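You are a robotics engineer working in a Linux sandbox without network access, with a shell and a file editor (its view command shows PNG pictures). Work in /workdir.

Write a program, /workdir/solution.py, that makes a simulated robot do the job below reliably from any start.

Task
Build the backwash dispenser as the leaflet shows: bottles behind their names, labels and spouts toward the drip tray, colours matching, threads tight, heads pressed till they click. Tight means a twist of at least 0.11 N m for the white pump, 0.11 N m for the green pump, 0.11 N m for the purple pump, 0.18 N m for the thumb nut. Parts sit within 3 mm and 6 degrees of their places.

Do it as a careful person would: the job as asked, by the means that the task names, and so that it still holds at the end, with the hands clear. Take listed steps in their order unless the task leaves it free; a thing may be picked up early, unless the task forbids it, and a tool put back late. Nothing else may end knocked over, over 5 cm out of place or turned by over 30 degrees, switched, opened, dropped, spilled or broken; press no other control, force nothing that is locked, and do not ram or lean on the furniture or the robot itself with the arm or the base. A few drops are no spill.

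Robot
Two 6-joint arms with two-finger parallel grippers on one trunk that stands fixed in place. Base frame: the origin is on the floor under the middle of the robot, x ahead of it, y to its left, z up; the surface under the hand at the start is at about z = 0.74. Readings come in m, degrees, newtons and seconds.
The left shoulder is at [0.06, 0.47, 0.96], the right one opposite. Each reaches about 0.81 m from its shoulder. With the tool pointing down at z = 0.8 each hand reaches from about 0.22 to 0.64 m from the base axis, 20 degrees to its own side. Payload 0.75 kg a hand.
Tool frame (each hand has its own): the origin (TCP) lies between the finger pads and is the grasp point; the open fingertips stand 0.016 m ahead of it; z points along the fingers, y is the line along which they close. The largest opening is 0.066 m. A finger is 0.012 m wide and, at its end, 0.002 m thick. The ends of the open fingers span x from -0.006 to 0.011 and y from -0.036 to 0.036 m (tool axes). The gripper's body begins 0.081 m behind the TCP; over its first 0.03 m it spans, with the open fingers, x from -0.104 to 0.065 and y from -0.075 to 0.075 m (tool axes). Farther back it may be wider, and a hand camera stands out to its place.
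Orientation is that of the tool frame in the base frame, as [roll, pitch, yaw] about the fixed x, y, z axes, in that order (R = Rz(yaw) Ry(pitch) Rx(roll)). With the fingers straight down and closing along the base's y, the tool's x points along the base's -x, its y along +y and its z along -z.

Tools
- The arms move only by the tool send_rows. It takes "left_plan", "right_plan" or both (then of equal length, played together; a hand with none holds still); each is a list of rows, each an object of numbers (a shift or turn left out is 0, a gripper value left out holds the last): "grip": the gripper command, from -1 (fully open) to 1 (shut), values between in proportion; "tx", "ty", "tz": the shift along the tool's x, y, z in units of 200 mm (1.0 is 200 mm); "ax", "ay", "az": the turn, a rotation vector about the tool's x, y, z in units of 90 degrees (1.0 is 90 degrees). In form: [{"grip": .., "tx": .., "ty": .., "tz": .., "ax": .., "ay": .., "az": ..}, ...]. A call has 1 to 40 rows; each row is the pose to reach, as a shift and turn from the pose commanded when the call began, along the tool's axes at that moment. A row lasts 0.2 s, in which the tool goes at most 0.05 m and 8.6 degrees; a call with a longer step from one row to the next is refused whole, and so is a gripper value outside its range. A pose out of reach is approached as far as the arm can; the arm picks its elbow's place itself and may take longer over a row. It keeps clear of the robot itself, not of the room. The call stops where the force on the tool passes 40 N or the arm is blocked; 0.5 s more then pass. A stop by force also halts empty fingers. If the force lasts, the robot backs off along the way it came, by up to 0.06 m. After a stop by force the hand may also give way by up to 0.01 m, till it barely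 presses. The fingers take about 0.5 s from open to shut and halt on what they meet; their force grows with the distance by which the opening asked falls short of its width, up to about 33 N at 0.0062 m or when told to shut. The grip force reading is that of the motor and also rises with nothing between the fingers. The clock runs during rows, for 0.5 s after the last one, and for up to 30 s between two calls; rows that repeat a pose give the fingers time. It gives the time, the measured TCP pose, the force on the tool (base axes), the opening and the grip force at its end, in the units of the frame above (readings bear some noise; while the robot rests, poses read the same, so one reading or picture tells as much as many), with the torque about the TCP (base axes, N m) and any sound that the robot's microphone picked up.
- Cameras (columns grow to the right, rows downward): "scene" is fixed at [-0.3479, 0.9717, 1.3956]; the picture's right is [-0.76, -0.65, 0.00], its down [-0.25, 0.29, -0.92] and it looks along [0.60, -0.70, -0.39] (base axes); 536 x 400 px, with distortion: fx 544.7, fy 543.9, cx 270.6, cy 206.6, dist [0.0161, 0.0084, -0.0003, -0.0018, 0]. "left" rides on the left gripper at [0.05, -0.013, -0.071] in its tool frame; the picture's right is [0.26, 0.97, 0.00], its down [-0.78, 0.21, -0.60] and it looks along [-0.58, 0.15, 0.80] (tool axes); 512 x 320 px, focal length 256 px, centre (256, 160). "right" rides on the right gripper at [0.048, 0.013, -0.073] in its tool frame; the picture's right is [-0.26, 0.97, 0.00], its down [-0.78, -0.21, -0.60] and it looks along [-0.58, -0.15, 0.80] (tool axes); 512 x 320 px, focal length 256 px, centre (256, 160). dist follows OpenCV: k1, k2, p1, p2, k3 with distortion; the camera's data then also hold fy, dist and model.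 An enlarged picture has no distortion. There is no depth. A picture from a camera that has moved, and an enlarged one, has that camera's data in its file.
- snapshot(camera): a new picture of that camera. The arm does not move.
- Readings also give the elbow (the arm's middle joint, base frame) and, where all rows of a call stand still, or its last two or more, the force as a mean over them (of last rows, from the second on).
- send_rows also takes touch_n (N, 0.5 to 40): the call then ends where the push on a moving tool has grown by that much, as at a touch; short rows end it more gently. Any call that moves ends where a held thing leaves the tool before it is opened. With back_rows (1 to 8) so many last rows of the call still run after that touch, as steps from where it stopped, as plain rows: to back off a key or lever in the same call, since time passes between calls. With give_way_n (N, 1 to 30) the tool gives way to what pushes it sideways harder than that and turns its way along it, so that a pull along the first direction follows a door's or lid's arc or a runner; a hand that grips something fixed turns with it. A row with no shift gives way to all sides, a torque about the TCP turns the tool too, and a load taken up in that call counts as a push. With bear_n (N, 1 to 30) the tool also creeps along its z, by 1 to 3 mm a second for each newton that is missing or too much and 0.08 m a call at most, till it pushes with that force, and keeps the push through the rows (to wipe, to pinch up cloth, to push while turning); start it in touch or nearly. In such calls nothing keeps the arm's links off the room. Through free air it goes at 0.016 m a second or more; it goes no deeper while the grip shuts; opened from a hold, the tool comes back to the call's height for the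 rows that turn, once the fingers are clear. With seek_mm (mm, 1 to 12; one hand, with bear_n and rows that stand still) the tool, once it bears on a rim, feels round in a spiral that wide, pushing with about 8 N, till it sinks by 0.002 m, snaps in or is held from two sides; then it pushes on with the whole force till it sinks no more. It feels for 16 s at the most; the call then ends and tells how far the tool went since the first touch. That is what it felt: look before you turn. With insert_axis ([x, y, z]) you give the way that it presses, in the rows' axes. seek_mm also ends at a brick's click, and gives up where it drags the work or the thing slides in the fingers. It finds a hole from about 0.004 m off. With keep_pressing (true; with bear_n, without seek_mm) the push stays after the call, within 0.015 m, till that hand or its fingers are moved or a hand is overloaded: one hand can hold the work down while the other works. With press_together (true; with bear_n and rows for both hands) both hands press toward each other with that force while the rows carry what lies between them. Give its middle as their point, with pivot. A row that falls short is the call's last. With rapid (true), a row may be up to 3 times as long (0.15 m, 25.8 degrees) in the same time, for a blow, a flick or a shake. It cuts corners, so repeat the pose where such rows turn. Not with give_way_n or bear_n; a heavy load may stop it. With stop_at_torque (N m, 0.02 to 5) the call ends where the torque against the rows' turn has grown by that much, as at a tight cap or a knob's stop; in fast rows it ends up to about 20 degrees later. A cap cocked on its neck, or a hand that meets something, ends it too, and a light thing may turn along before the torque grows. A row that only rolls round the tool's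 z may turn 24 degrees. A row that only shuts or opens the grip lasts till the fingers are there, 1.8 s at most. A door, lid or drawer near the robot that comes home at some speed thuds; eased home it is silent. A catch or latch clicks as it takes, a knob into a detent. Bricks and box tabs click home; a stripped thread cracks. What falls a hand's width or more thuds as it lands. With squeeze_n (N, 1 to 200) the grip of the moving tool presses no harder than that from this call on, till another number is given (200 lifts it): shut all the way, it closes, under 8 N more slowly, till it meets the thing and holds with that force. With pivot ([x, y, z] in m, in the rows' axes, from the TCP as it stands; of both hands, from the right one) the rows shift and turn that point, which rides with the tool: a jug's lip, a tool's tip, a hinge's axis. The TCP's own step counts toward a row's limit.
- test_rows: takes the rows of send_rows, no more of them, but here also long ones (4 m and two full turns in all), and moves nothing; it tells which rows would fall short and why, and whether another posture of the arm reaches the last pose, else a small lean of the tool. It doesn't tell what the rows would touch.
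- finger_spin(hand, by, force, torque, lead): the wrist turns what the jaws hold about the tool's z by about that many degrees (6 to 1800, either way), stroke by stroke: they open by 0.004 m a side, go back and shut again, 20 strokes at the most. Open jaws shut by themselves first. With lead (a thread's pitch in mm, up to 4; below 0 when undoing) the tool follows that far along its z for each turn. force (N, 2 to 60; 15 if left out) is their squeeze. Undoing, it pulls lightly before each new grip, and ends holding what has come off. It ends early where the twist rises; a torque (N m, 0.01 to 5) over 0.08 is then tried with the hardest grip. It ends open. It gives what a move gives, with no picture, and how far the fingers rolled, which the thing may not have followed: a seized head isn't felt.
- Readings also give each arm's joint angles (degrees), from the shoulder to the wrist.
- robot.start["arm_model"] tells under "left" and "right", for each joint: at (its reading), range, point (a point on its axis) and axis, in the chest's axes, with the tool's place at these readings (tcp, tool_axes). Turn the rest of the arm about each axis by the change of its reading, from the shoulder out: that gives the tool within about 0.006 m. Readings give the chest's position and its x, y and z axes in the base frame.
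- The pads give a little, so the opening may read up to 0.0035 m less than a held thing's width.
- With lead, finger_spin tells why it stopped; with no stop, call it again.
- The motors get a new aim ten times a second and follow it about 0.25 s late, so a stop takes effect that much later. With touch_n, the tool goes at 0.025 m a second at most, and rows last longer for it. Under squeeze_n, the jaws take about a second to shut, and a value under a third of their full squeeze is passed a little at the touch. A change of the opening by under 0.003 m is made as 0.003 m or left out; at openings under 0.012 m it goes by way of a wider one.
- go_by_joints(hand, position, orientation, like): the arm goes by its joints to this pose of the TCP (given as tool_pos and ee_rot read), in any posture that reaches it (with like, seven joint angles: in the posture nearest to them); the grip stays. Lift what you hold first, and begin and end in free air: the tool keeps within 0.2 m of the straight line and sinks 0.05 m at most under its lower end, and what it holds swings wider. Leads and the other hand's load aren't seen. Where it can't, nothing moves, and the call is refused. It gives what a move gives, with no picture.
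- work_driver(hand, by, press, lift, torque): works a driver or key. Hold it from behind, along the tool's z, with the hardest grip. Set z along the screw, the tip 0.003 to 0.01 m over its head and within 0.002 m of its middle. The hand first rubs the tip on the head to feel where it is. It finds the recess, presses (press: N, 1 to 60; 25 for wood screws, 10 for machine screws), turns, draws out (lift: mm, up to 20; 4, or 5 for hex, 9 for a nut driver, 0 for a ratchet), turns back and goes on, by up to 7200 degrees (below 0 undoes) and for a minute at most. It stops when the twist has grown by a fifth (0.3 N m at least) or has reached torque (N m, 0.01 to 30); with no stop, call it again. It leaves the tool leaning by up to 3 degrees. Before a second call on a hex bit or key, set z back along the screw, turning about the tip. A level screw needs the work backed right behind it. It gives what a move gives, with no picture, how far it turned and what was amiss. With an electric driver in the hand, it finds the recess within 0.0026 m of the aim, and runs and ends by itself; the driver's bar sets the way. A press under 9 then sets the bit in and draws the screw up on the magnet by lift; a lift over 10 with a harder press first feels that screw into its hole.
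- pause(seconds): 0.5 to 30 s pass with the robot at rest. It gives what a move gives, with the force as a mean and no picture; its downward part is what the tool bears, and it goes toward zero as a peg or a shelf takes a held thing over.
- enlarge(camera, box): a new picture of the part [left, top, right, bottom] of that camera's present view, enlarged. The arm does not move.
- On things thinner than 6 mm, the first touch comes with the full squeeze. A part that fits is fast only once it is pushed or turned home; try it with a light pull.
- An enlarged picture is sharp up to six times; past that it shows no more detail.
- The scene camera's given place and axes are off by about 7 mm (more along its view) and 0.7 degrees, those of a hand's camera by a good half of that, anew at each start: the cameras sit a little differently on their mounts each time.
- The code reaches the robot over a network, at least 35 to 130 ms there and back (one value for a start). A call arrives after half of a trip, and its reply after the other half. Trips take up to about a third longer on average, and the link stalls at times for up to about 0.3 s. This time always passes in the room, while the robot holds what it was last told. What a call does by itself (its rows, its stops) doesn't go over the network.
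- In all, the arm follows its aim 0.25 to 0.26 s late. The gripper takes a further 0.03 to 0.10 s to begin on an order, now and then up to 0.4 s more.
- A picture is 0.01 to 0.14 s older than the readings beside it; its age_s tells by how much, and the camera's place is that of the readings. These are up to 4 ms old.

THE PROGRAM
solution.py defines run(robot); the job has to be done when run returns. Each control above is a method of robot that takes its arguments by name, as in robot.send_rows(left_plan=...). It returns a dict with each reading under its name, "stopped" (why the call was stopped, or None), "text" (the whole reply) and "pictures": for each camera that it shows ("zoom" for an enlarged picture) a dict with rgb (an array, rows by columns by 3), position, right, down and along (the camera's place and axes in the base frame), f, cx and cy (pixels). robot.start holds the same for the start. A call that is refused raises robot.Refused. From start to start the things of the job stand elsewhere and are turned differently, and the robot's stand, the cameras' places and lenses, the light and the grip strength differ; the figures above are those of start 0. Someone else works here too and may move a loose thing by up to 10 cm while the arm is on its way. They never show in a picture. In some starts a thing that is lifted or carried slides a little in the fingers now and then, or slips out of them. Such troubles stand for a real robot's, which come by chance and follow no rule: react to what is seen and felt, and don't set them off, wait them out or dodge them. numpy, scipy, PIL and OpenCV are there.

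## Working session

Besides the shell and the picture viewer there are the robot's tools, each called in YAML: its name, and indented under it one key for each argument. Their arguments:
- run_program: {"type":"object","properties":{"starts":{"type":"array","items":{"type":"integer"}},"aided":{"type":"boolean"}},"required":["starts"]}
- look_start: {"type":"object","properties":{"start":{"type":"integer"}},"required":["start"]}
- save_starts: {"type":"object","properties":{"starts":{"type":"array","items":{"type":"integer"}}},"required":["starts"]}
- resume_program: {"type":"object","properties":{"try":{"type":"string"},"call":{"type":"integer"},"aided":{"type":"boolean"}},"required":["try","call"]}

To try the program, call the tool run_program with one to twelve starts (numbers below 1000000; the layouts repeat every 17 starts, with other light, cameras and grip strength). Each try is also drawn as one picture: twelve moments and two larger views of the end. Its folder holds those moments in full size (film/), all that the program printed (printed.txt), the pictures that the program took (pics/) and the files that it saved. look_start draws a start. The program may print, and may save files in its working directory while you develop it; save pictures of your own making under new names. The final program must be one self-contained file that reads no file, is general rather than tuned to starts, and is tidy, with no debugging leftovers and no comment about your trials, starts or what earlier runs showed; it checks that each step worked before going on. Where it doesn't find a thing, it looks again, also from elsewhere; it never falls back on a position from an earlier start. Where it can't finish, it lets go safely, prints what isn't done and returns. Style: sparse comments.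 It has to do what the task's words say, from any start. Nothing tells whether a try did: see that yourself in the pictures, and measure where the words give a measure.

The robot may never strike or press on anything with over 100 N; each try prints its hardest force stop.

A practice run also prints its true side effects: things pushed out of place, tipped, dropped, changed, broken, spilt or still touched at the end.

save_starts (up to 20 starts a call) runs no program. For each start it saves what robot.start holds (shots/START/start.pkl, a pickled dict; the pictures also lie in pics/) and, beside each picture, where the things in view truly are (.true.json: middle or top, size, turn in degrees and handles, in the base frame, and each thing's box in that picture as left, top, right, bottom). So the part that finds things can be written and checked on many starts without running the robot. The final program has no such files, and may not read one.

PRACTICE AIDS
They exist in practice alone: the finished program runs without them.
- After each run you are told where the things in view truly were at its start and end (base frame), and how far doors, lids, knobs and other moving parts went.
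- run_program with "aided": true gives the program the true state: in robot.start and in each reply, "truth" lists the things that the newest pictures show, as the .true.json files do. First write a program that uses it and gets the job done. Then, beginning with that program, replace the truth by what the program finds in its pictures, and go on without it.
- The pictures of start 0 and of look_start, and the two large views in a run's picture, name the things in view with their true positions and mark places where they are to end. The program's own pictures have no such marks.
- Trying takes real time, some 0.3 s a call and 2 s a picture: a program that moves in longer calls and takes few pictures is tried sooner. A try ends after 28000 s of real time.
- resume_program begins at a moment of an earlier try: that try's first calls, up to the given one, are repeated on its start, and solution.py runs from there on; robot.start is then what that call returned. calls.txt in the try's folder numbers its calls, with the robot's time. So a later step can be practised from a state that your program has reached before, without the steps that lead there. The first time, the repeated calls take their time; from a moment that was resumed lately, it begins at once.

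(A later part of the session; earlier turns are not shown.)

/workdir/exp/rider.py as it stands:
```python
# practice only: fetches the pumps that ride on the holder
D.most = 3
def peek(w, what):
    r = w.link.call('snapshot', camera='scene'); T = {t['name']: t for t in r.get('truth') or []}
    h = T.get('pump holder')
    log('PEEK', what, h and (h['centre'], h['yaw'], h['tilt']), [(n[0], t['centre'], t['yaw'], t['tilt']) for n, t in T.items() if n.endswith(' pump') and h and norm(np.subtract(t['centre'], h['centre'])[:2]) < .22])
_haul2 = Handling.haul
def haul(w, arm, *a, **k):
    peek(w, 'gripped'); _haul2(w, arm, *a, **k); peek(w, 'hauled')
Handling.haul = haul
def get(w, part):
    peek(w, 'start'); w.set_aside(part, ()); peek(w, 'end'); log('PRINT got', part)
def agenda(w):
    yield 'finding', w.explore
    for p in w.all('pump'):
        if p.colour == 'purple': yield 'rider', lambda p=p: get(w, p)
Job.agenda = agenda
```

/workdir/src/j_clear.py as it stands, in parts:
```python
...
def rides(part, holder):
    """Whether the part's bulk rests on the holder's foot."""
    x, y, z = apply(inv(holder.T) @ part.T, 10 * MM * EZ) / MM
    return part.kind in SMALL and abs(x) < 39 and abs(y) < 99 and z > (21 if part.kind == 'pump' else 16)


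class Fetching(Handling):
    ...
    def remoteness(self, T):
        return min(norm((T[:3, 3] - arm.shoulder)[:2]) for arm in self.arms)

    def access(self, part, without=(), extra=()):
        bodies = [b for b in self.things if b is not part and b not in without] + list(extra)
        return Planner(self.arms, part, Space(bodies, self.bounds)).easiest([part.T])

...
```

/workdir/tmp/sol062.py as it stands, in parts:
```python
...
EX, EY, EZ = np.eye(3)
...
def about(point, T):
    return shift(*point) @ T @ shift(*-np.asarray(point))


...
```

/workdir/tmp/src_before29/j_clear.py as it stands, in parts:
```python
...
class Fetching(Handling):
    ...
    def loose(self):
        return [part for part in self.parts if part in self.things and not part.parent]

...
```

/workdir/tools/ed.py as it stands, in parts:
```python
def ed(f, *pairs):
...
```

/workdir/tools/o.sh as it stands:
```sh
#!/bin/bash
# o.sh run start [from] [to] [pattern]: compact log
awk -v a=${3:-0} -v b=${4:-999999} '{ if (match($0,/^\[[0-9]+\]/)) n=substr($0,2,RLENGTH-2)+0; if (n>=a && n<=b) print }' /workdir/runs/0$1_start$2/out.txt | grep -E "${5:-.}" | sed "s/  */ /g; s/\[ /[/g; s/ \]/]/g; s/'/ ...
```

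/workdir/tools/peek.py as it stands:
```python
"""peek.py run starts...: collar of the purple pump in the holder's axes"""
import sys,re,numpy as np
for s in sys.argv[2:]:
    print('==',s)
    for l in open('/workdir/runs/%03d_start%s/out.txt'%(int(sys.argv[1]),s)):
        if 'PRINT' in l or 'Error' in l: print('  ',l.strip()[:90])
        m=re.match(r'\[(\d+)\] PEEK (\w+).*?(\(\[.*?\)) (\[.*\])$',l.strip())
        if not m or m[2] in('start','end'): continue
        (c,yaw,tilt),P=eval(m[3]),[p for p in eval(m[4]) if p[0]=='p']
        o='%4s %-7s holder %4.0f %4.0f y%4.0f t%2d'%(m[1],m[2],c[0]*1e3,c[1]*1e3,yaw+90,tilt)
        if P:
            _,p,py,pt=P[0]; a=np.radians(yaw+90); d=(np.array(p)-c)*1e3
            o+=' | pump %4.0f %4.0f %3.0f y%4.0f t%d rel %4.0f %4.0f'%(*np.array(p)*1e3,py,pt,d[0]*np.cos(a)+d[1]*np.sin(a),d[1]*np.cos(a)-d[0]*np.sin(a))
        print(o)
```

View /workdir/tmp/a.png

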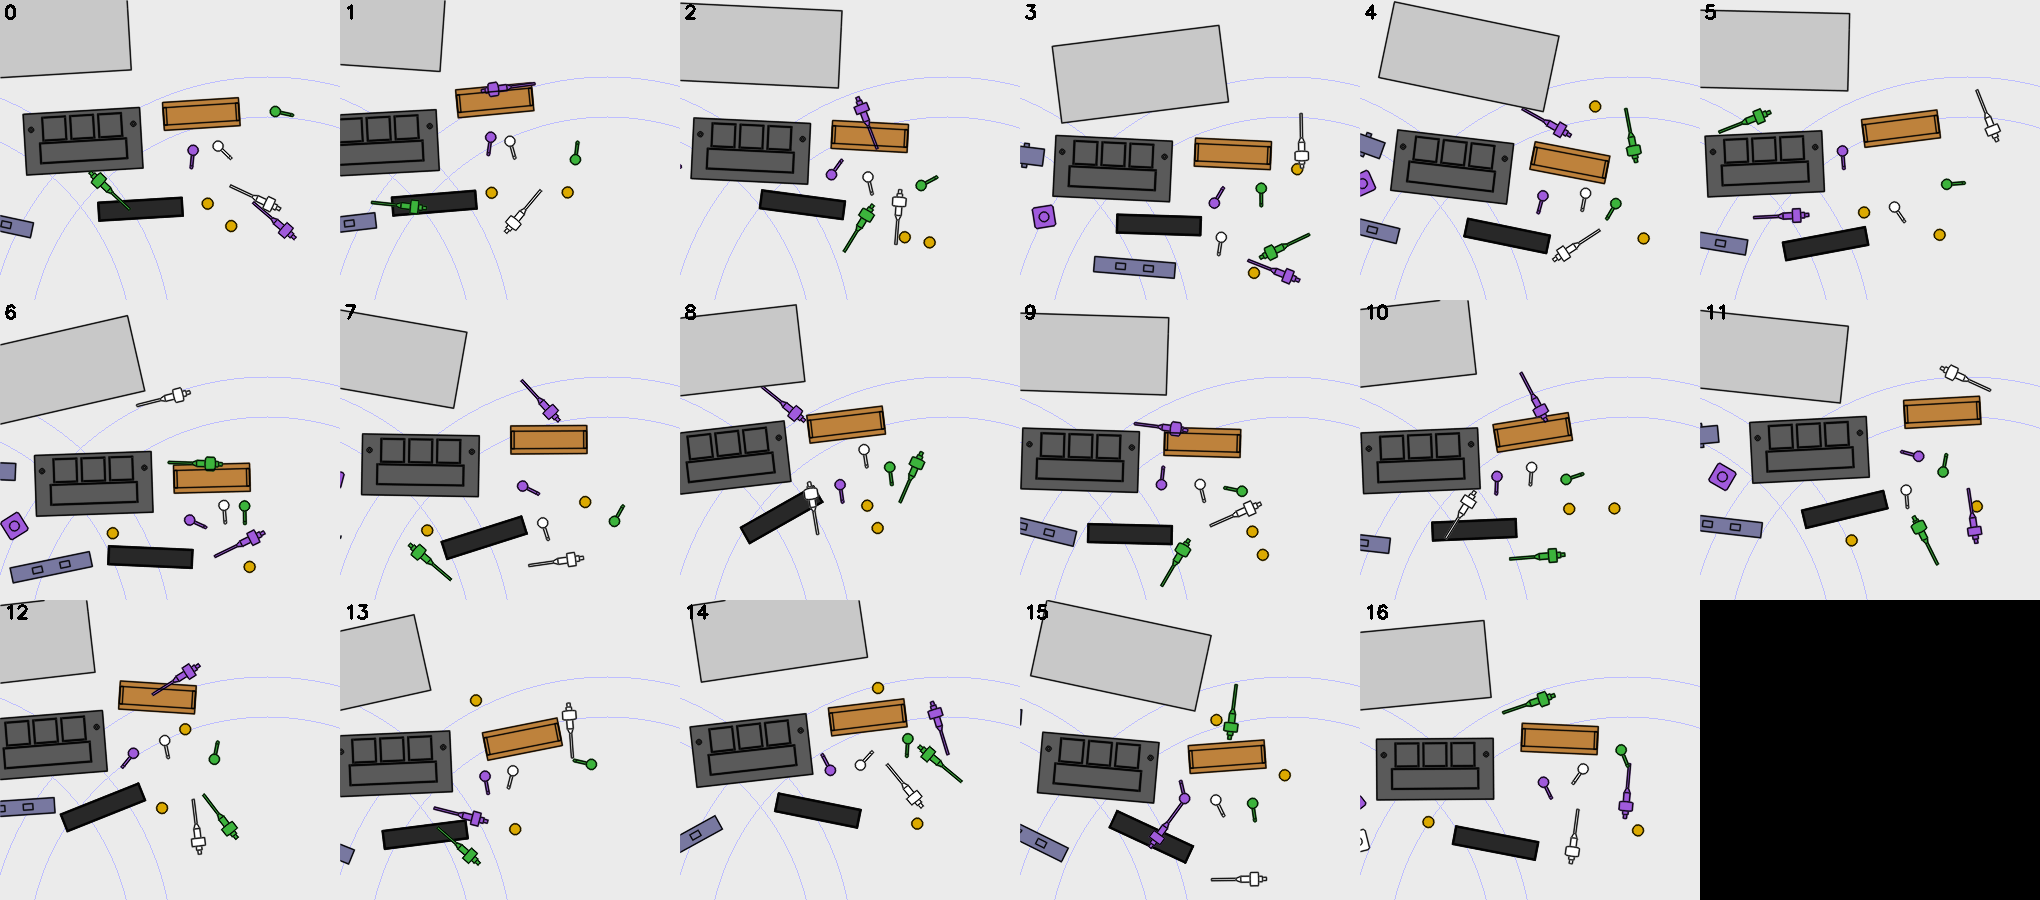

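```bash
cd /workdir && cat > tmp/ed75.py <<'EOF'
from ed import ed
ed('j', '''            cost = self.access(part, self.loose(), swept[-2:])[0]
            if part in riders and self.remoteness(home) > 0.68:
                cost = max(self.remoteness(part.T) - 0.6, 0) / 0.005        # it may roll off, so it has to come well in
''', '''            if precarious:
                cost = max(self.remoteness(part.T) - 0.6, 0) / 0.004 + len(swept)
            else:
                cost = self.access(part, self.loose(), swept[-2:])[0]
''', '''        riders = [b for b in self.loose() if rides(b, holder)]
''', '''        riders, precarious = [b for b in self.loose() if rides(b, holder)], self.is_precarious(part, holder)
''', '''    def holder_moves(self, holder, part):
''', '''    def is_precarious(self, part, holder):
        """Whether the part could roll off the holder's foot out of reach, and so has to come in by the shortest way."""
        return bool(rides(part, holder) and self.remoteness(part.T) > 0.68)

    def holder_moves(self, holder, part):
''', '''        slides = [[about(r * EX''', '''        radii = np.array([100, 0.6, 0.3] + [0.17] * self.is_precarious(part, holder))
        slides = [[about(r * EX''', 'np.array([100, 0.6, 0.3, 0.17])', 'radii', '[False] * 8', '[False] * len(slides)')
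EOF
PYTHONPATH=tools python3 tmp/ed75.py; diff src/j_clear.py tmp/src73/j_clear.py; tools/build.sh exp/spies.py exp/full.py exp/rider.py
```

```text
83,85d82
<     def remoteness(self, T):
<         return min(norm((T[:3, 3] - arm.shoulder)[:2]) for arm in self.arms)
< 
115,118d111
<     def is_precarious(self, part, holder):
<         """Whether the part could roll off the holder's foot out of reach, and so has to come in by the shortest way."""
<         return bool(rides(part, holder) and self.remoteness(part.T) > 0.68)
< 
121d113
<         radii = np.array([100, 0.6, 0.3] + [0.17] * self.is_precarious(part, holder))
123c115
<                   for side in pm(1) for r in np.sign(-holder.T[0, 0]) * radii]
---
>                   for side in pm(1) for r in np.sign(-holder.T[0, 0]) * np.array([100, 0.6, 0.3])]
126c118
<         for way, pushes in zip(slides + swings, [False] * len(slides) + [not rides(part, holder)] * 4):
---
>         for way, pushes in zip(slides + swings, [False] * 6 + [not rides(part, holder)] * 4):
139c131
<         riders, precarious = [b for b in self.loose() if rides(b, holder)], self.is_precarious(part, holder)
---
>         riders = [b for b in self.loose() if rides(b, holder)]
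143,147c135
<             if precarious:
<                 cost = max(self.remoteness(part.T) - 0.6, 0) / 0.004 + len(swept)
<             else:
<                 cost = self.access(part, self.loose(), swept[-2:])[0]
<             cost += 1.5 * len(hit) + 0.1 * len(swept)
---
>             cost = self.access(part, self.loose(), swept[-2:])[0] + 1.5 * len(hit) + 0.1 * len(swept)
3117 solution.py
```

run_program:
  starts: [86,103,120,137,154,171,341]
  aided: true

```text
start 86: the program ran to its end; ended at 406 s after 233 calls; force stops 0; side effects: none; picture: runs/068_start86/film.png
truly, at the start (base frame, m): shampoo refill bottle middle [0.517, 0.447, 0.802], turned -103.0 degrees; conditioner refill bottle middle [0.425, 0.418, 0.802], turned -135.0 degrees; toner refill bottle middle [0.468, 0.328, 0.802], turned -51.0 degrees; locking bar middle [0.606, 0.432, 0.758], turned -86.0 degrees; drip tray middle [0.444, -0.038, 0.749], turned -86.0 degrees; drip grid middle [0.394, 0.212, 0.755], turned -84.0 degrees; white pump middle [0.421, -0.258, 0.752], turned -41.0 degrees; white pump head middle [0.587, -0.234, 0.749], turned -75.0 degrees; green pump middle [0.442, 0.061, 0.761], turned -6.0 degrees; green pump head middle [0.568, -0.397, 0.749], turned 81.0 degrees; purple pump middle [0.741, -0.227, 0.759], turned -81.0 degrees; purple pump head middle [0.596, -0.179, 0.749], turned -99.0 degrees; thumb nut middle [0.469, -0.178, 0.748], turned 158.0 degrees; thumb nut middle [0.47, -0.368, 0.748], turned -144.0 degrees; pump holder middle [0.702, -0.184, 0.796], turned -86.0 degrees; dispenser stand middle [0.588, 0.102, 0.804], turned -88.0 degrees
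truly, at the end (base frame, m): shampoo refill bottle middle [0.517, 0.447, 0.802], turned -103.0 degrees; conditioner refill bottle middle [0.425, 0.418, 0.802], turned -135.0 degrees; toner refill bottle middle [0.468, 0.328, 0.802], turned -51.0 degrees; locking bar middle [0.606, 0.432, 0.758], turned -86.0 degrees; drip tray middle [0.444, -0.038, 0.749], turned -86.0 degrees; drip grid middle [0.394, 0.212, 0.755], turned -84.0 degrees; white pump middle [0.421, -0.258, 0.752], turned -41.0 degrees; white pump head middle [0.587, -0.234, 0.749], turned -75.0 degrees; green pump middle [0.442, 0.061, 0.761], turned -6.0 degrees; green pump head middle [0.376, -0.023, 0.749], turned -178.0 degrees; purple pump middle [0.341, 0.028, 0.755], turned -144.0 degrees; purple pump head middle [0.596, -0.179, 0.749], turned -99.0 degrees; thumb nut middle [0.469, -0.178, 0.748], turned 158.0 degrees; thumb nut middle [0.47, -0.368, 0.748], turned -144.0 degrees

start 103: the program ran to its end; ended at 366 s after 218 calls; force stops 0; side effects: none; picture: runs/068_start103/film.png
truly, at the start (base frame, m): shampoo refill bottle middle [0.517, 0.447, 0.802], turned -103.0 degrees; conditioner refill bottle middle [0.425, 0.418, 0.802], turned -135.0 degrees; toner refill bottle middle [0.468, 0.328, 0.802], turned -51.0 degrees; locking bar middle [0.606, 0.432, 0.758], turned -86.0 degrees; drip tray middle [0.444, -0.038, 0.749], turned -86.0 degrees; drip grid middle [0.394, 0.212, 0.755], turned -84.0 degrees; white pump middle [0.421, -0.258, 0.752], turned -41.0 degrees; white pump head middle [0.587, -0.234, 0.749], turned -75.0 degrees; green pump middle [0.442, 0.061, 0.761], turned -6.0 degrees; green pump head middle [0.568, -0.397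, 0.749], turned 81.0 degrees; purple pump middle [0.741, -0.227, 0.759], turned -81.0 degrees; purple pump head middle [0.596, -0.179, 0.749], turned -99.0 degrees; thumb nut middle [0.469, -0.178, 0.748], turned 158.0 degrees; thumb nut middle [0.47, -0.368, 0.748], turned -144.0 degrees
truly, at the end (base frame, m): shampoo refill bottle middle [0.517, 0.447, 0.802], turned -103.0 degrees; conditioner refill bottle middle [0.425, 0.418, 0.802], turned -135.0 degrees; toner refill bottle middle [0.468, 0.328, 0.802], turned -51.0 degrees; locking bar middle [0.606, 0.432, 0.758], turned -86.0 degrees; drip tray middle [0.444, -0.038, 0.749], turned -86.0 degrees; drip grid middle [0.394, 0.212, 0.755], turned -84.0 degrees; white pump middle [0.421, -0.258, 0.752], turned -41.0 degrees; white pump head middle [0.587, -0.234, 0.749], turned -75.0 degrees; green pump middle [0.442, 0.061, 0.761], turned -6.0 degrees; green pump head middle [0.375, -0.022, 0.749], turned -178.0 degrees; purple pump middle [0.354, 0.016, 0.752], turned -116.0 degrees; purple pump head middle [0.596, -0.179, 0.749], turned -99.0 degrees; thumb nut middle [0.469, -0.178, 0.748], turned 158.0 degrees; thumb nut middle [0.47, -0.368, 0.748], turned -144.0 degrees

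start 120: the program ran to its end; ended at 344 s after 212 calls; force stops 0; side effects: none; picture: runs/068_start120/film.png
truly, at the start (base frame, m): shampoo refill bottle middle [0.517, 0.447, 0.802], turned -103.0 degrees; conditioner refill bottle middle [0.425, 0.418, 0.802], turned -135.0 degrees; toner refill bottle middle [0.468, 0.329, 0.802], turned -51.0 degrees; locking bar middle [0.606, 0.432, 0.758], turned -86.0 degrees; drip tray middle [0.444, -0.038, 0.749], turned -86.0 degrees; drip grid middle [0.394, 0.212, 0.755], turned -84.0 degrees; white pump middle [0.421, -0.257, 0.752], turned -41.0 degrees; white pump head middle [0.587, -0.234, 0.749], turned -75.0 degrees; green pump middle [0.442, 0.061, 0.761], turned -6.0 degrees; green pump head middle [0.568, -0.397, 0.749], turned 81.0 degrees; purple pump middle [0.742, -0.227, 0.759], turned -81.0 degrees; purple pump head middle [0.596, -0.179, 0.749], turned -99.0 degrees; thumb nut middle [0.469, -0.178, 0.748], turned 158.0 degrees; thumb nut middle [0.47, -0.368, 0.748], turned -144.0 degrees; dispenser stand middle [0.588, 0.102, 0.804], turned -88.0 degrees; pump holder middle [0.702, -0.184, 0.796], turned -86.0 degrees
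truly, at the end (base frame, m): shampoo refill bottle middle [0.517, 0.447, 0.802], turned -103.0 degrees; conditioner refill bottle middle [0.425, 0.418, 0.802], turned -135.0 degrees; toner refill bottle middle [0.468, 0.329, 0.802], turned -51.0 degrees; locking bar middle [0.606, 0.432, 0.758], turned -86.0 degrees; drip tray middle [0.444, -0.038, 0.749], turned -86.0 degrees; drip grid middle [0.394, 0.212, 0.755], turned -84.0 degrees; white pump middle [0.421, -0.257, 0.752], turned -41.0 degrees; white pump head middle [0.587, -0.234, 0.749], turned -75.0 degrees; green pump middle [0.442, 0.061, 0.761], turned -6.0 degrees; green pump head middle [0.568, -0.397, 0.749], turned 81.0 degrees; purple pump middle [0.524, -0.263, 0.755], turned 61.0 degrees; purple pump head middle [0.596, -0.179, 0.749], turned -99.0 degrees; thumb nut middle [0.469, -0.178, 0.748], turned 158.0 degrees; thumb nut middle [0.47, -0.368, 0.748], turned -144.0 degrees

start 137: the program ran to its end; ended at 387 s after 227 calls; force stops 0; side effects: none; picture: runs/068_start137/film.png
truly, at the start (base frame, m): shampoo refill bottle middle [0.517, 0.447, 0.802], turned -103.0 degrees; conditioner refill bottle middle [0.425, 0.418, 0.802], turned -135.0 degrees; toner refill bottle middle [0.468, 0.328, 0.802], turned -51.0 degrees; locking bar middle [0.606, 0.432, 0.758], turned -86.0 degrees; drip tray middle [0.444, -0.038, 0.749], turned -86.0 degrees; drip grid middle [0.394, 0.212, 0.755], turned -84.0 degrees; white pump middle [0.421, -0.258, 0.752], turned -41.0 degrees; white pump head middle [0.587, -0.234, 0.749], turned -75.0 degrees; green pump middle [0.442, 0.061, 0.761], turned -6.0 degrees; green pump head middle [0.568, -0.397,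 0.749], turned 81.0 degrees; purple pump middle [0.741, -0.227, 0.759], turned -81.0 degrees; purple pump head middle [0.596, -0.179, 0.749], turned -99.0 degrees; thumb nut middle [0.469, -0.178, 0.748], turned 158.0 degrees; thumb nut middle [0.47, -0.368, 0.748], turned -144.0 degrees; dispenser stand middle [0.588, 0.102, 0.804], turned -88.0 degrees
truly, at the end (base frame, m): shampoo refill bottle middle [0.517, 0.447, 0.802], turned -103.0 degrees; conditioner refill bottle middle [0.425, 0.418, 0.802], turned -135.0 degrees; toner refill bottle middle [0.468, 0.328, 0.802], turned -51.0 degrees; locking bar middle [0.606, 0.432, 0.758], turned -86.0 degrees; drip tray middle [0.444, -0.038, 0.749], turned -86.0 degrees; drip grid middle [0.394, 0.212, 0.755], turned -84.0 degrees; white pump middle [0.421, -0.258, 0.752], turned -41.0 degrees; white pump head middle [0.587, -0.234, 0.749], turned -75.0 degrees; green pump middle [0.442, 0.061, 0.761], turned -6.0 degrees; green pump head middle [0.374, -0.023, 0.749], turned -178.0 degrees; purple pump middle [0.351, 0.018, 0.751], turned -122.0 degrees; purple pump head middle [0.596, -0.179, 0.749], turned -99.0 degrees; thumb nut middle [0.469, -0.178, 0.748], turned 158.0 degrees; thumb nut middle [0.47, -0.368, 0.748], turned -144.0 degrees

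start 154: the program ran to its end; ended at 366 s after 214 calls; force stops 0; side effects: none; picture: runs/068_start154/film.png
truly, at the start (base frame, m): shampoo refill bottle middle [0.517, 0.447, 0.802], turned -103.0 degrees; conditioner refill bottle middle [0.425, 0.418, 0.802], turned -135.0 degrees; toner refill bottle middle [0.468, 0.328, 0.802], turned -51.0 degrees; locking bar middle [0.606, 0.432, 0.758], turned -86.0 degrees; drip tray middle [0.444, -0.038, 0.749], turned -86.0 degrees; drip grid middle [0.394, 0.212, 0.755], turned -84.0 degrees; white pump middle [0.421, -0.258, 0.752], turned -41.0 degrees; white pump head middle [0.587, -0.234, 0.749], turned -75.0 degrees; green pump middle [0.442, 0.061, 0.761], turned -6.0 degrees; green pump head middle [0.568, -0.397, 0.749], turned 81.0 degrees; purple pump middle [0.741, -0.227, 0.759], turned -81.0 degrees; purple pump head middle [0.596, -0.179, 0.749], turned -99.0 degrees; thumb nut middle [0.469, -0.178, 0.748], turned 158.0 degrees; thumb nut middle [0.47, -0.368, 0.748], turned -144.0 degrees; dispenser stand middle [0.588, 0.102, 0.804], turned -88.0 degrees; bar rest middle [0.606, 0.432, 0.747], turned -86.0 degrees
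truly, at the end (base frame, m): shampoo refill bottle middle [0.517, 0.447, 0.802], turned -103.0 degrees; conditioner refill bottle middle [0.425, 0.418, 0.802], turned -135.0 degrees; toner refill bottle middle [0.468, 0.328, 0.802], turned -51.0 degrees; locking bar middle [0.606, 0.432, 0.758], turned -86.0 degrees; drip tray middle [0.444, -0.038, 0.749], turned -86.0 degrees; drip grid middle [0.394, 0.212, 0.755], turned -84.0 degrees; white pump middle [0.421, -0.258, 0.752], turned -41.0 degrees; white pump head middle [0.587, -0.234, 0.749], turned -75.0 degrees; green pump middle [0.442, 0.061, 0.761], turned -6.0 degrees; green pump head middle [0.375, -0.022, 0.749], turned -178.0 degrees; purple pump middle [0.352, 0.016, 0.751], turned -120.0 degrees; purple pump head middle [0.596, -0.179, 0.749], turned -99.0 degrees; thumb nut middle [0.469, -0.178, 0.748], turned 158.0 degrees; thumb nut middle [0.47, -0.368, 0.748], turned -144.0 degrees

start 171: the program ran to its end; ended at 355 s after 203 calls; force stops 0; side effects: none; picture: runs/068_start171/film.png
truly, at the start (base frame, m): shampoo refill bottle middle [0.517, 0.447, 0.802], turned -103.0 degrees; conditioner refill bottle middle [0.425, 0.418, 0.802], turned -135.0 degrees; toner refill bottle middle [0.468, 0.328, 0.802], turned -51.0 degrees; locking bar middle [0.606, 0.432, 0.758], turned -86.0 degrees; drip tray middle [0.444, -0.038, 0.749], turned -86.0 degrees; drip grid middle [0.394, 0.212, 0.755], turned -84.0 degrees; white pump middle [0.421, -0.258, 0.752], turned -41.0 degrees; white pump head middle [0.587, -0.234, 0.749], turned -75.0 degrees; green pump middle [0.442, 0.061, 0.761], turned -6.0 degrees; green pump head middle [0.568, -0.397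, 0.749], turned 81.0 degrees; purple pump middle [0.741, -0.227, 0.759], turned -81.0 degrees; purple pump head middle [0.596, -0.179, 0.749], turned -99.0 degrees; thumb nut middle [0.469, -0.178, 0.748], turned 158.0 degrees; thumb nut middle [0.47, -0.368, 0.748], turned -144.0 degrees; dispenser stand middle [0.588, 0.102, 0.804], turned -88.0 degrees; pump holder middle [0.702, -0.184, 0.796], turned -86.0 degrees
truly, at the end (base frame, m): shampoo refill bottle middle [0.517, 0.447, 0.802], turned -103.0 degrees; conditioner refill bottle middle [0.425, 0.418, 0.802], turned -135.0 degrees; toner refill bottle middle [0.468, 0.328, 0.802], turned -51.0 degrees; locking bar middle [0.606, 0.432, 0.758], turned -86.0 degrees; drip tray middle [0.444, -0.038, 0.749], turned -86.0 degrees; drip grid middle [0.394, 0.212, 0.755], turned -84.0 degrees; white pump middle [0.421, -0.258, 0.752], turned -41.0 degrees; white pump head middle [0.587, -0.234, 0.749], turned -75.0 degrees; green pump middle [0.442, 0.061, 0.761], turned -6.0 degrees; green pump head middle [0.377, -0.027, 0.749], turned 180.0 degrees; purple pump middle [0.347, 0.018, 0.75], turned -124.0 degrees; purple pump head middle [0.596, -0.179, 0.749], turned -99.0 degrees; thumb nut middle [0.469, -0.178, 0.748], turned 158.0 degrees; thumb nut middle [0.47, -0.368, 0.748], turned -144.0 degrees

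start 341: the program ran to its end; ended at 335 s after 191 calls; force stops 0; side effects: none; picture: runs/068_start341/film.png
truly, at the start (base frame, m): shampoo refill bottle middle [0.517, 0.447, 0.802], turned -103.0 degrees; conditioner refill bottle middle [0.425, 0.418, 0.802], turned -135.0 degrees; toner refill bottle middle [0.468, 0.329, 0.802], turned -51.0 degrees; locking bar middle [0.606, 0.432, 0.758], turned -86.0 degrees; drip tray middle [0.444, -0.038, 0.749], turned -86.0 degrees; drip grid middle [0.394, 0.212, 0.755], turned -84.0 degrees; white pump middle [0.421, -0.257, 0.752], turned -41.0 degrees; white pump head middle [0.587, -0.234, 0.749], turned -75.0 degrees; green pump middle [0.442, 0.061, 0.761], turned -6.0 degrees; green pump head middle [0.568, -0.397, 0.749], turned 81.0 degrees; purple pump middle [0.742, -0.227, 0.759], turned -81.0 degrees; purple pump head middle [0.596, -0.179, 0.749], turned -99.0 degrees; thumb nut middle [0.469, -0.178, 0.748], turned 158.0 degrees; thumb nut middle [0.47, -0.368, 0.748], turned -144.0 degrees; dispenser stand middle [0.588, 0.102, 0.804], turned -88.0 degrees; pump holder middle [0.702, -0.184, 0.796], turned -86.0 degrees
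truly, at the end (base frame, m): shampoo refill bottle middle [0.517, 0.447, 0.802], turned -103.0 degrees; conditioner refill bottle middle [0.425, 0.418, 0.802], turned -135.0 degrees; toner refill bottle middle [0.468, 0.329, 0.802], turned -51.0 degrees; locking bar middle [0.606, 0.432, 0.758], turned -86.0 degrees; drip tray middle [0.444, -0.038, 0.749], turned -86.0 degrees; drip grid middle [0.394, 0.212, 0.755], turned -84.0 degrees; white pump middle [0.421, -0.257, 0.752], turned -41.0 degrees; white pump head middle [0.587, -0.234, 0.749], turned -75.0 degrees; green pump middle [0.442, 0.061, 0.761], turned -6.0 degrees; green pump head middle [0.376, -0.023, 0.749], turned -178.0 degrees; purple pump middle [0.353, 0.018, 0.751], turned -121.0 degrees; purple pump head middle [0.596, -0.179, 0.749], turned -99.0 degrees; thumb nut middle [0.469, -0.178, 0.748], turned 158.0 degrees; thumb nut middle [0.47, -0.368, 0.748], turned -144.0 degrees
```

```bash
cd /workdir; python3 tools/peek.py 68 86 103 120 137 154 171 341 | grep -v gripped | grep -v "peek(" | uniq -f1 | cut -c1-100; W=170 tools/o.sh 68 120 95 175 "purple|holder|drag" | grep -v PEEK | head -20
```

```text
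== 86
 131 hauled  holder  647 -323 y -48 t 0 | pump  653 -390 759 y-101 t76 rel   54  -40
 157 hauled  holder  659 -345 y -86 t 0 | pump  632 -408 759 y-117 t76 rel   61  -31
   [187] PRINT got purple pump
 201 hauled  holder  647 -330 y -50 t 0
 223 hauled  holder  710 -187 y   2 t 0
== 103
 164 hauled  holder  644 -328 y -48 t 0 | pump  657 -395 759 y -89 t76 rel   58  -35
   [193] PRINT got purple pump
 208 hauled  holder  708 -187 y   2 t 0
== 120
 155 hauled  holder  670 -446 y -20 t 0 | pump  770 -289 755 y  -1 t88 rel   40  182
   [185] PRINT got purple pump
 203 hauled  holder  703 -179 y   5 t 0 | pump  524 -263 755 y  61 t88 rel -186  -68
== 137
 172 hauled  holder  644 -326 y -48 t 0 | pump  653 -393 759 y -96 t76 rel   56  -38
   [202] PRINT got purple pump
 218 hauled  holder  709 -189 y   2 t 0
== 154
 160 hauled  holder  645 -325 y -48 t 0 | pump  656 -392 759 y -93 t76 rel   57  -37
   [190] PRINT got purple pump
 205 hauled  holder  709 -188 y   2 t 0
== 171
 147 hauled  holder  629 -336 y -55 t 0 | pump  632 -404 759 y -96 t76 rel   57  -37
   [177] PRINT got purple pump
 193 hauled  holder  710 -189 y   2 t 0
== 341
 135 hauled  holder  644 -324 y -48 t 0 | pump  653 -390 759 y -95 t76 rel   55  -37
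   [167] PRINT got purple pump
 182 hauled  holder  707 -184 y   2 t 0
[115] recheck (True, purple bottle, False, [467.3 326.8 740.] yaw 39.5 tilt 0.0)
[125] recheck (True, purple pump, False, [739.5 -198.3 758.] yaw 92.9 tilt 74.1)
[145] track (True, holder, 0.89 82, [-2.65 2.73 -0.11] mm [-0.03 0.01 -0.17] deg, [-1.14 -0.02 -3.52] mm [0.02 -0.14 -0.04] deg)
[147] track (True, holder, 0.96 52, [-0.08 0.18 -0.01] mm [-0.03 -0.01 0.3] deg, [-0.13 -0. -0.27] mm [-0.03 0.04 0.07] deg)
[149] take (True, holder, gap 7.8 of 7.4, [0.8 -0.02 0.06] mm [-0.04 0.01 0.36] deg)
[161] recheck (False, holder, False, [667.5 -444.5 739.9] yaw 160.2 tilt 0.0)
[163] recheck (True, holder, False, [668.4 -446. 739.9] yaw 160.4 tilt 0.1)
[163] drag ([668.4 -446. 739.9] yaw 160.4 tilt 0.1, [666.2 -443.2 740.1] yaw -20.4 tilt 0.0)
[166] recheck (False, purple pump, False, [770.6 -261.2 754.2] yaw 93.1 tilt 87.7)
[169] recheck (True, purple pump, False, [769.3 -261.8 753.3] yaw 94.3 tilt 88.1)
[169] plan ==== purple pump right cost 23.1 relay grasp [-15.3 19.5 9.7] yaw 30.0 tilt 90.0 lean 60/60 q [23. 69. 50. -77. 23. 96.] [8. 39. 120. 117. 50. -152.]
[171] track (True, purple pump, 0.92 40, [0.85 -0.84 1.17] mm [-0.56 -0.17 -0.] deg, [-0. -0. -0.13] mm [0. 0. -0.] deg)
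[173] track (True, purple pump, 0.95 48, [0.24 -1.15 -0.15] mm [0.43 0.16 -0.] deg, [0. 0. -0.09] mm [0. 0. 0.] deg)
[175] take (True, purple pump, gap 19.1 of 19.4, [-1. -0.02 0.63] mm [-0.18 0.06 -0.09] deg)
```

```bash
cd /workdir && ls && ls runs | tail -5
```

```text
# Notes (keep up to date)
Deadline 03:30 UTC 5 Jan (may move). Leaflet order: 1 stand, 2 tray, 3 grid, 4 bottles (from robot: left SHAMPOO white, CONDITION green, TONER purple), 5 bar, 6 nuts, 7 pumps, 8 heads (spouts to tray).
Arms: ViperX; links .306/.300/.200 -> tool-down reach only 0.6 m from shoulder (0.06,+-0.47). Stand (x .48-.61, y -.03...12) is beyond it.
Pumps lie flat (sometimes on tray / behind holder / over table edge). tools/lay.py draws the 17 layouts, tools/mont.py out cols scale files.
Sim ~ real time; pictures render lazily (only when rgb is accessed), ~0.5 s. Program runs on this machine, cwd = runs/NNN_startS.
Joint stiction: dead band about +-4 mm / +-3 N; force reading shows the spring state.
Sources in src/*.py, concatenated by tools/build.sh into solution.py (experiments in exp/).
Stand is loose, heavy (~10 N drag at one post, 12 N up does not lift an end). Posts ~ (+0.04, +-0.125) from centre, 12 mm dia.
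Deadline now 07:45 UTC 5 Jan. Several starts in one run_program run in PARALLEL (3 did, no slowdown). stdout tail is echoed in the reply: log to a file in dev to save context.
runs/005_start{2,5,9}/p*.pkl = close-up pictures (dict rgb,position,right,down,along,f,cx,cy,truth,read) for measuring geometry. src/base0.py = throw-away experiment lib (fk/ik verified).
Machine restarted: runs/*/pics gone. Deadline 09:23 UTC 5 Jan
solution.py may hold a probe: restore with tools/build.sh. Investigating label misread of 311 (resume 053_start311 call 71/79)
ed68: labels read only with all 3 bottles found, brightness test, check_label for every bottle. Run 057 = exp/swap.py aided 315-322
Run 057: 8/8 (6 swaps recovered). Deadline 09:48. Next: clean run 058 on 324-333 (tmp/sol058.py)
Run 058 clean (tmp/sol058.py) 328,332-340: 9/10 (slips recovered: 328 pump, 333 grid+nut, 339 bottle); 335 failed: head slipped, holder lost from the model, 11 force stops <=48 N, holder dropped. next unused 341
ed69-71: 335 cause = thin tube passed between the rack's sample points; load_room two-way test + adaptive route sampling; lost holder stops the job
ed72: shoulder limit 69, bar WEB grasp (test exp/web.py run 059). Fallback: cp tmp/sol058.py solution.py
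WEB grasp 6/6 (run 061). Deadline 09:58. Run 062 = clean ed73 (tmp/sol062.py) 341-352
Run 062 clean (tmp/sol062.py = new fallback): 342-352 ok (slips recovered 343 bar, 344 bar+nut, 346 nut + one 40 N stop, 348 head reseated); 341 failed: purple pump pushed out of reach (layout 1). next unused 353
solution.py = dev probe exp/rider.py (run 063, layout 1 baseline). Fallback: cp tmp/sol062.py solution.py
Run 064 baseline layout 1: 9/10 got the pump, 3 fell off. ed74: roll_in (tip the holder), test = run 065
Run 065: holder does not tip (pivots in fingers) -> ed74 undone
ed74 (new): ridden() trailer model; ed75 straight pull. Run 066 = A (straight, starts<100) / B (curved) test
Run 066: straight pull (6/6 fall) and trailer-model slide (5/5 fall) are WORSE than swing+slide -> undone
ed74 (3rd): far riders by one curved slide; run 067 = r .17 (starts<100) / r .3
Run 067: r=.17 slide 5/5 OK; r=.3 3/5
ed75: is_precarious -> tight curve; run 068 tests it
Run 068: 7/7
exp
keep
pics
runs
shots
solution.py
src
start0
states
tmp
tools
068_start137
068_start154
068_start171
068_start341
068_start86
```

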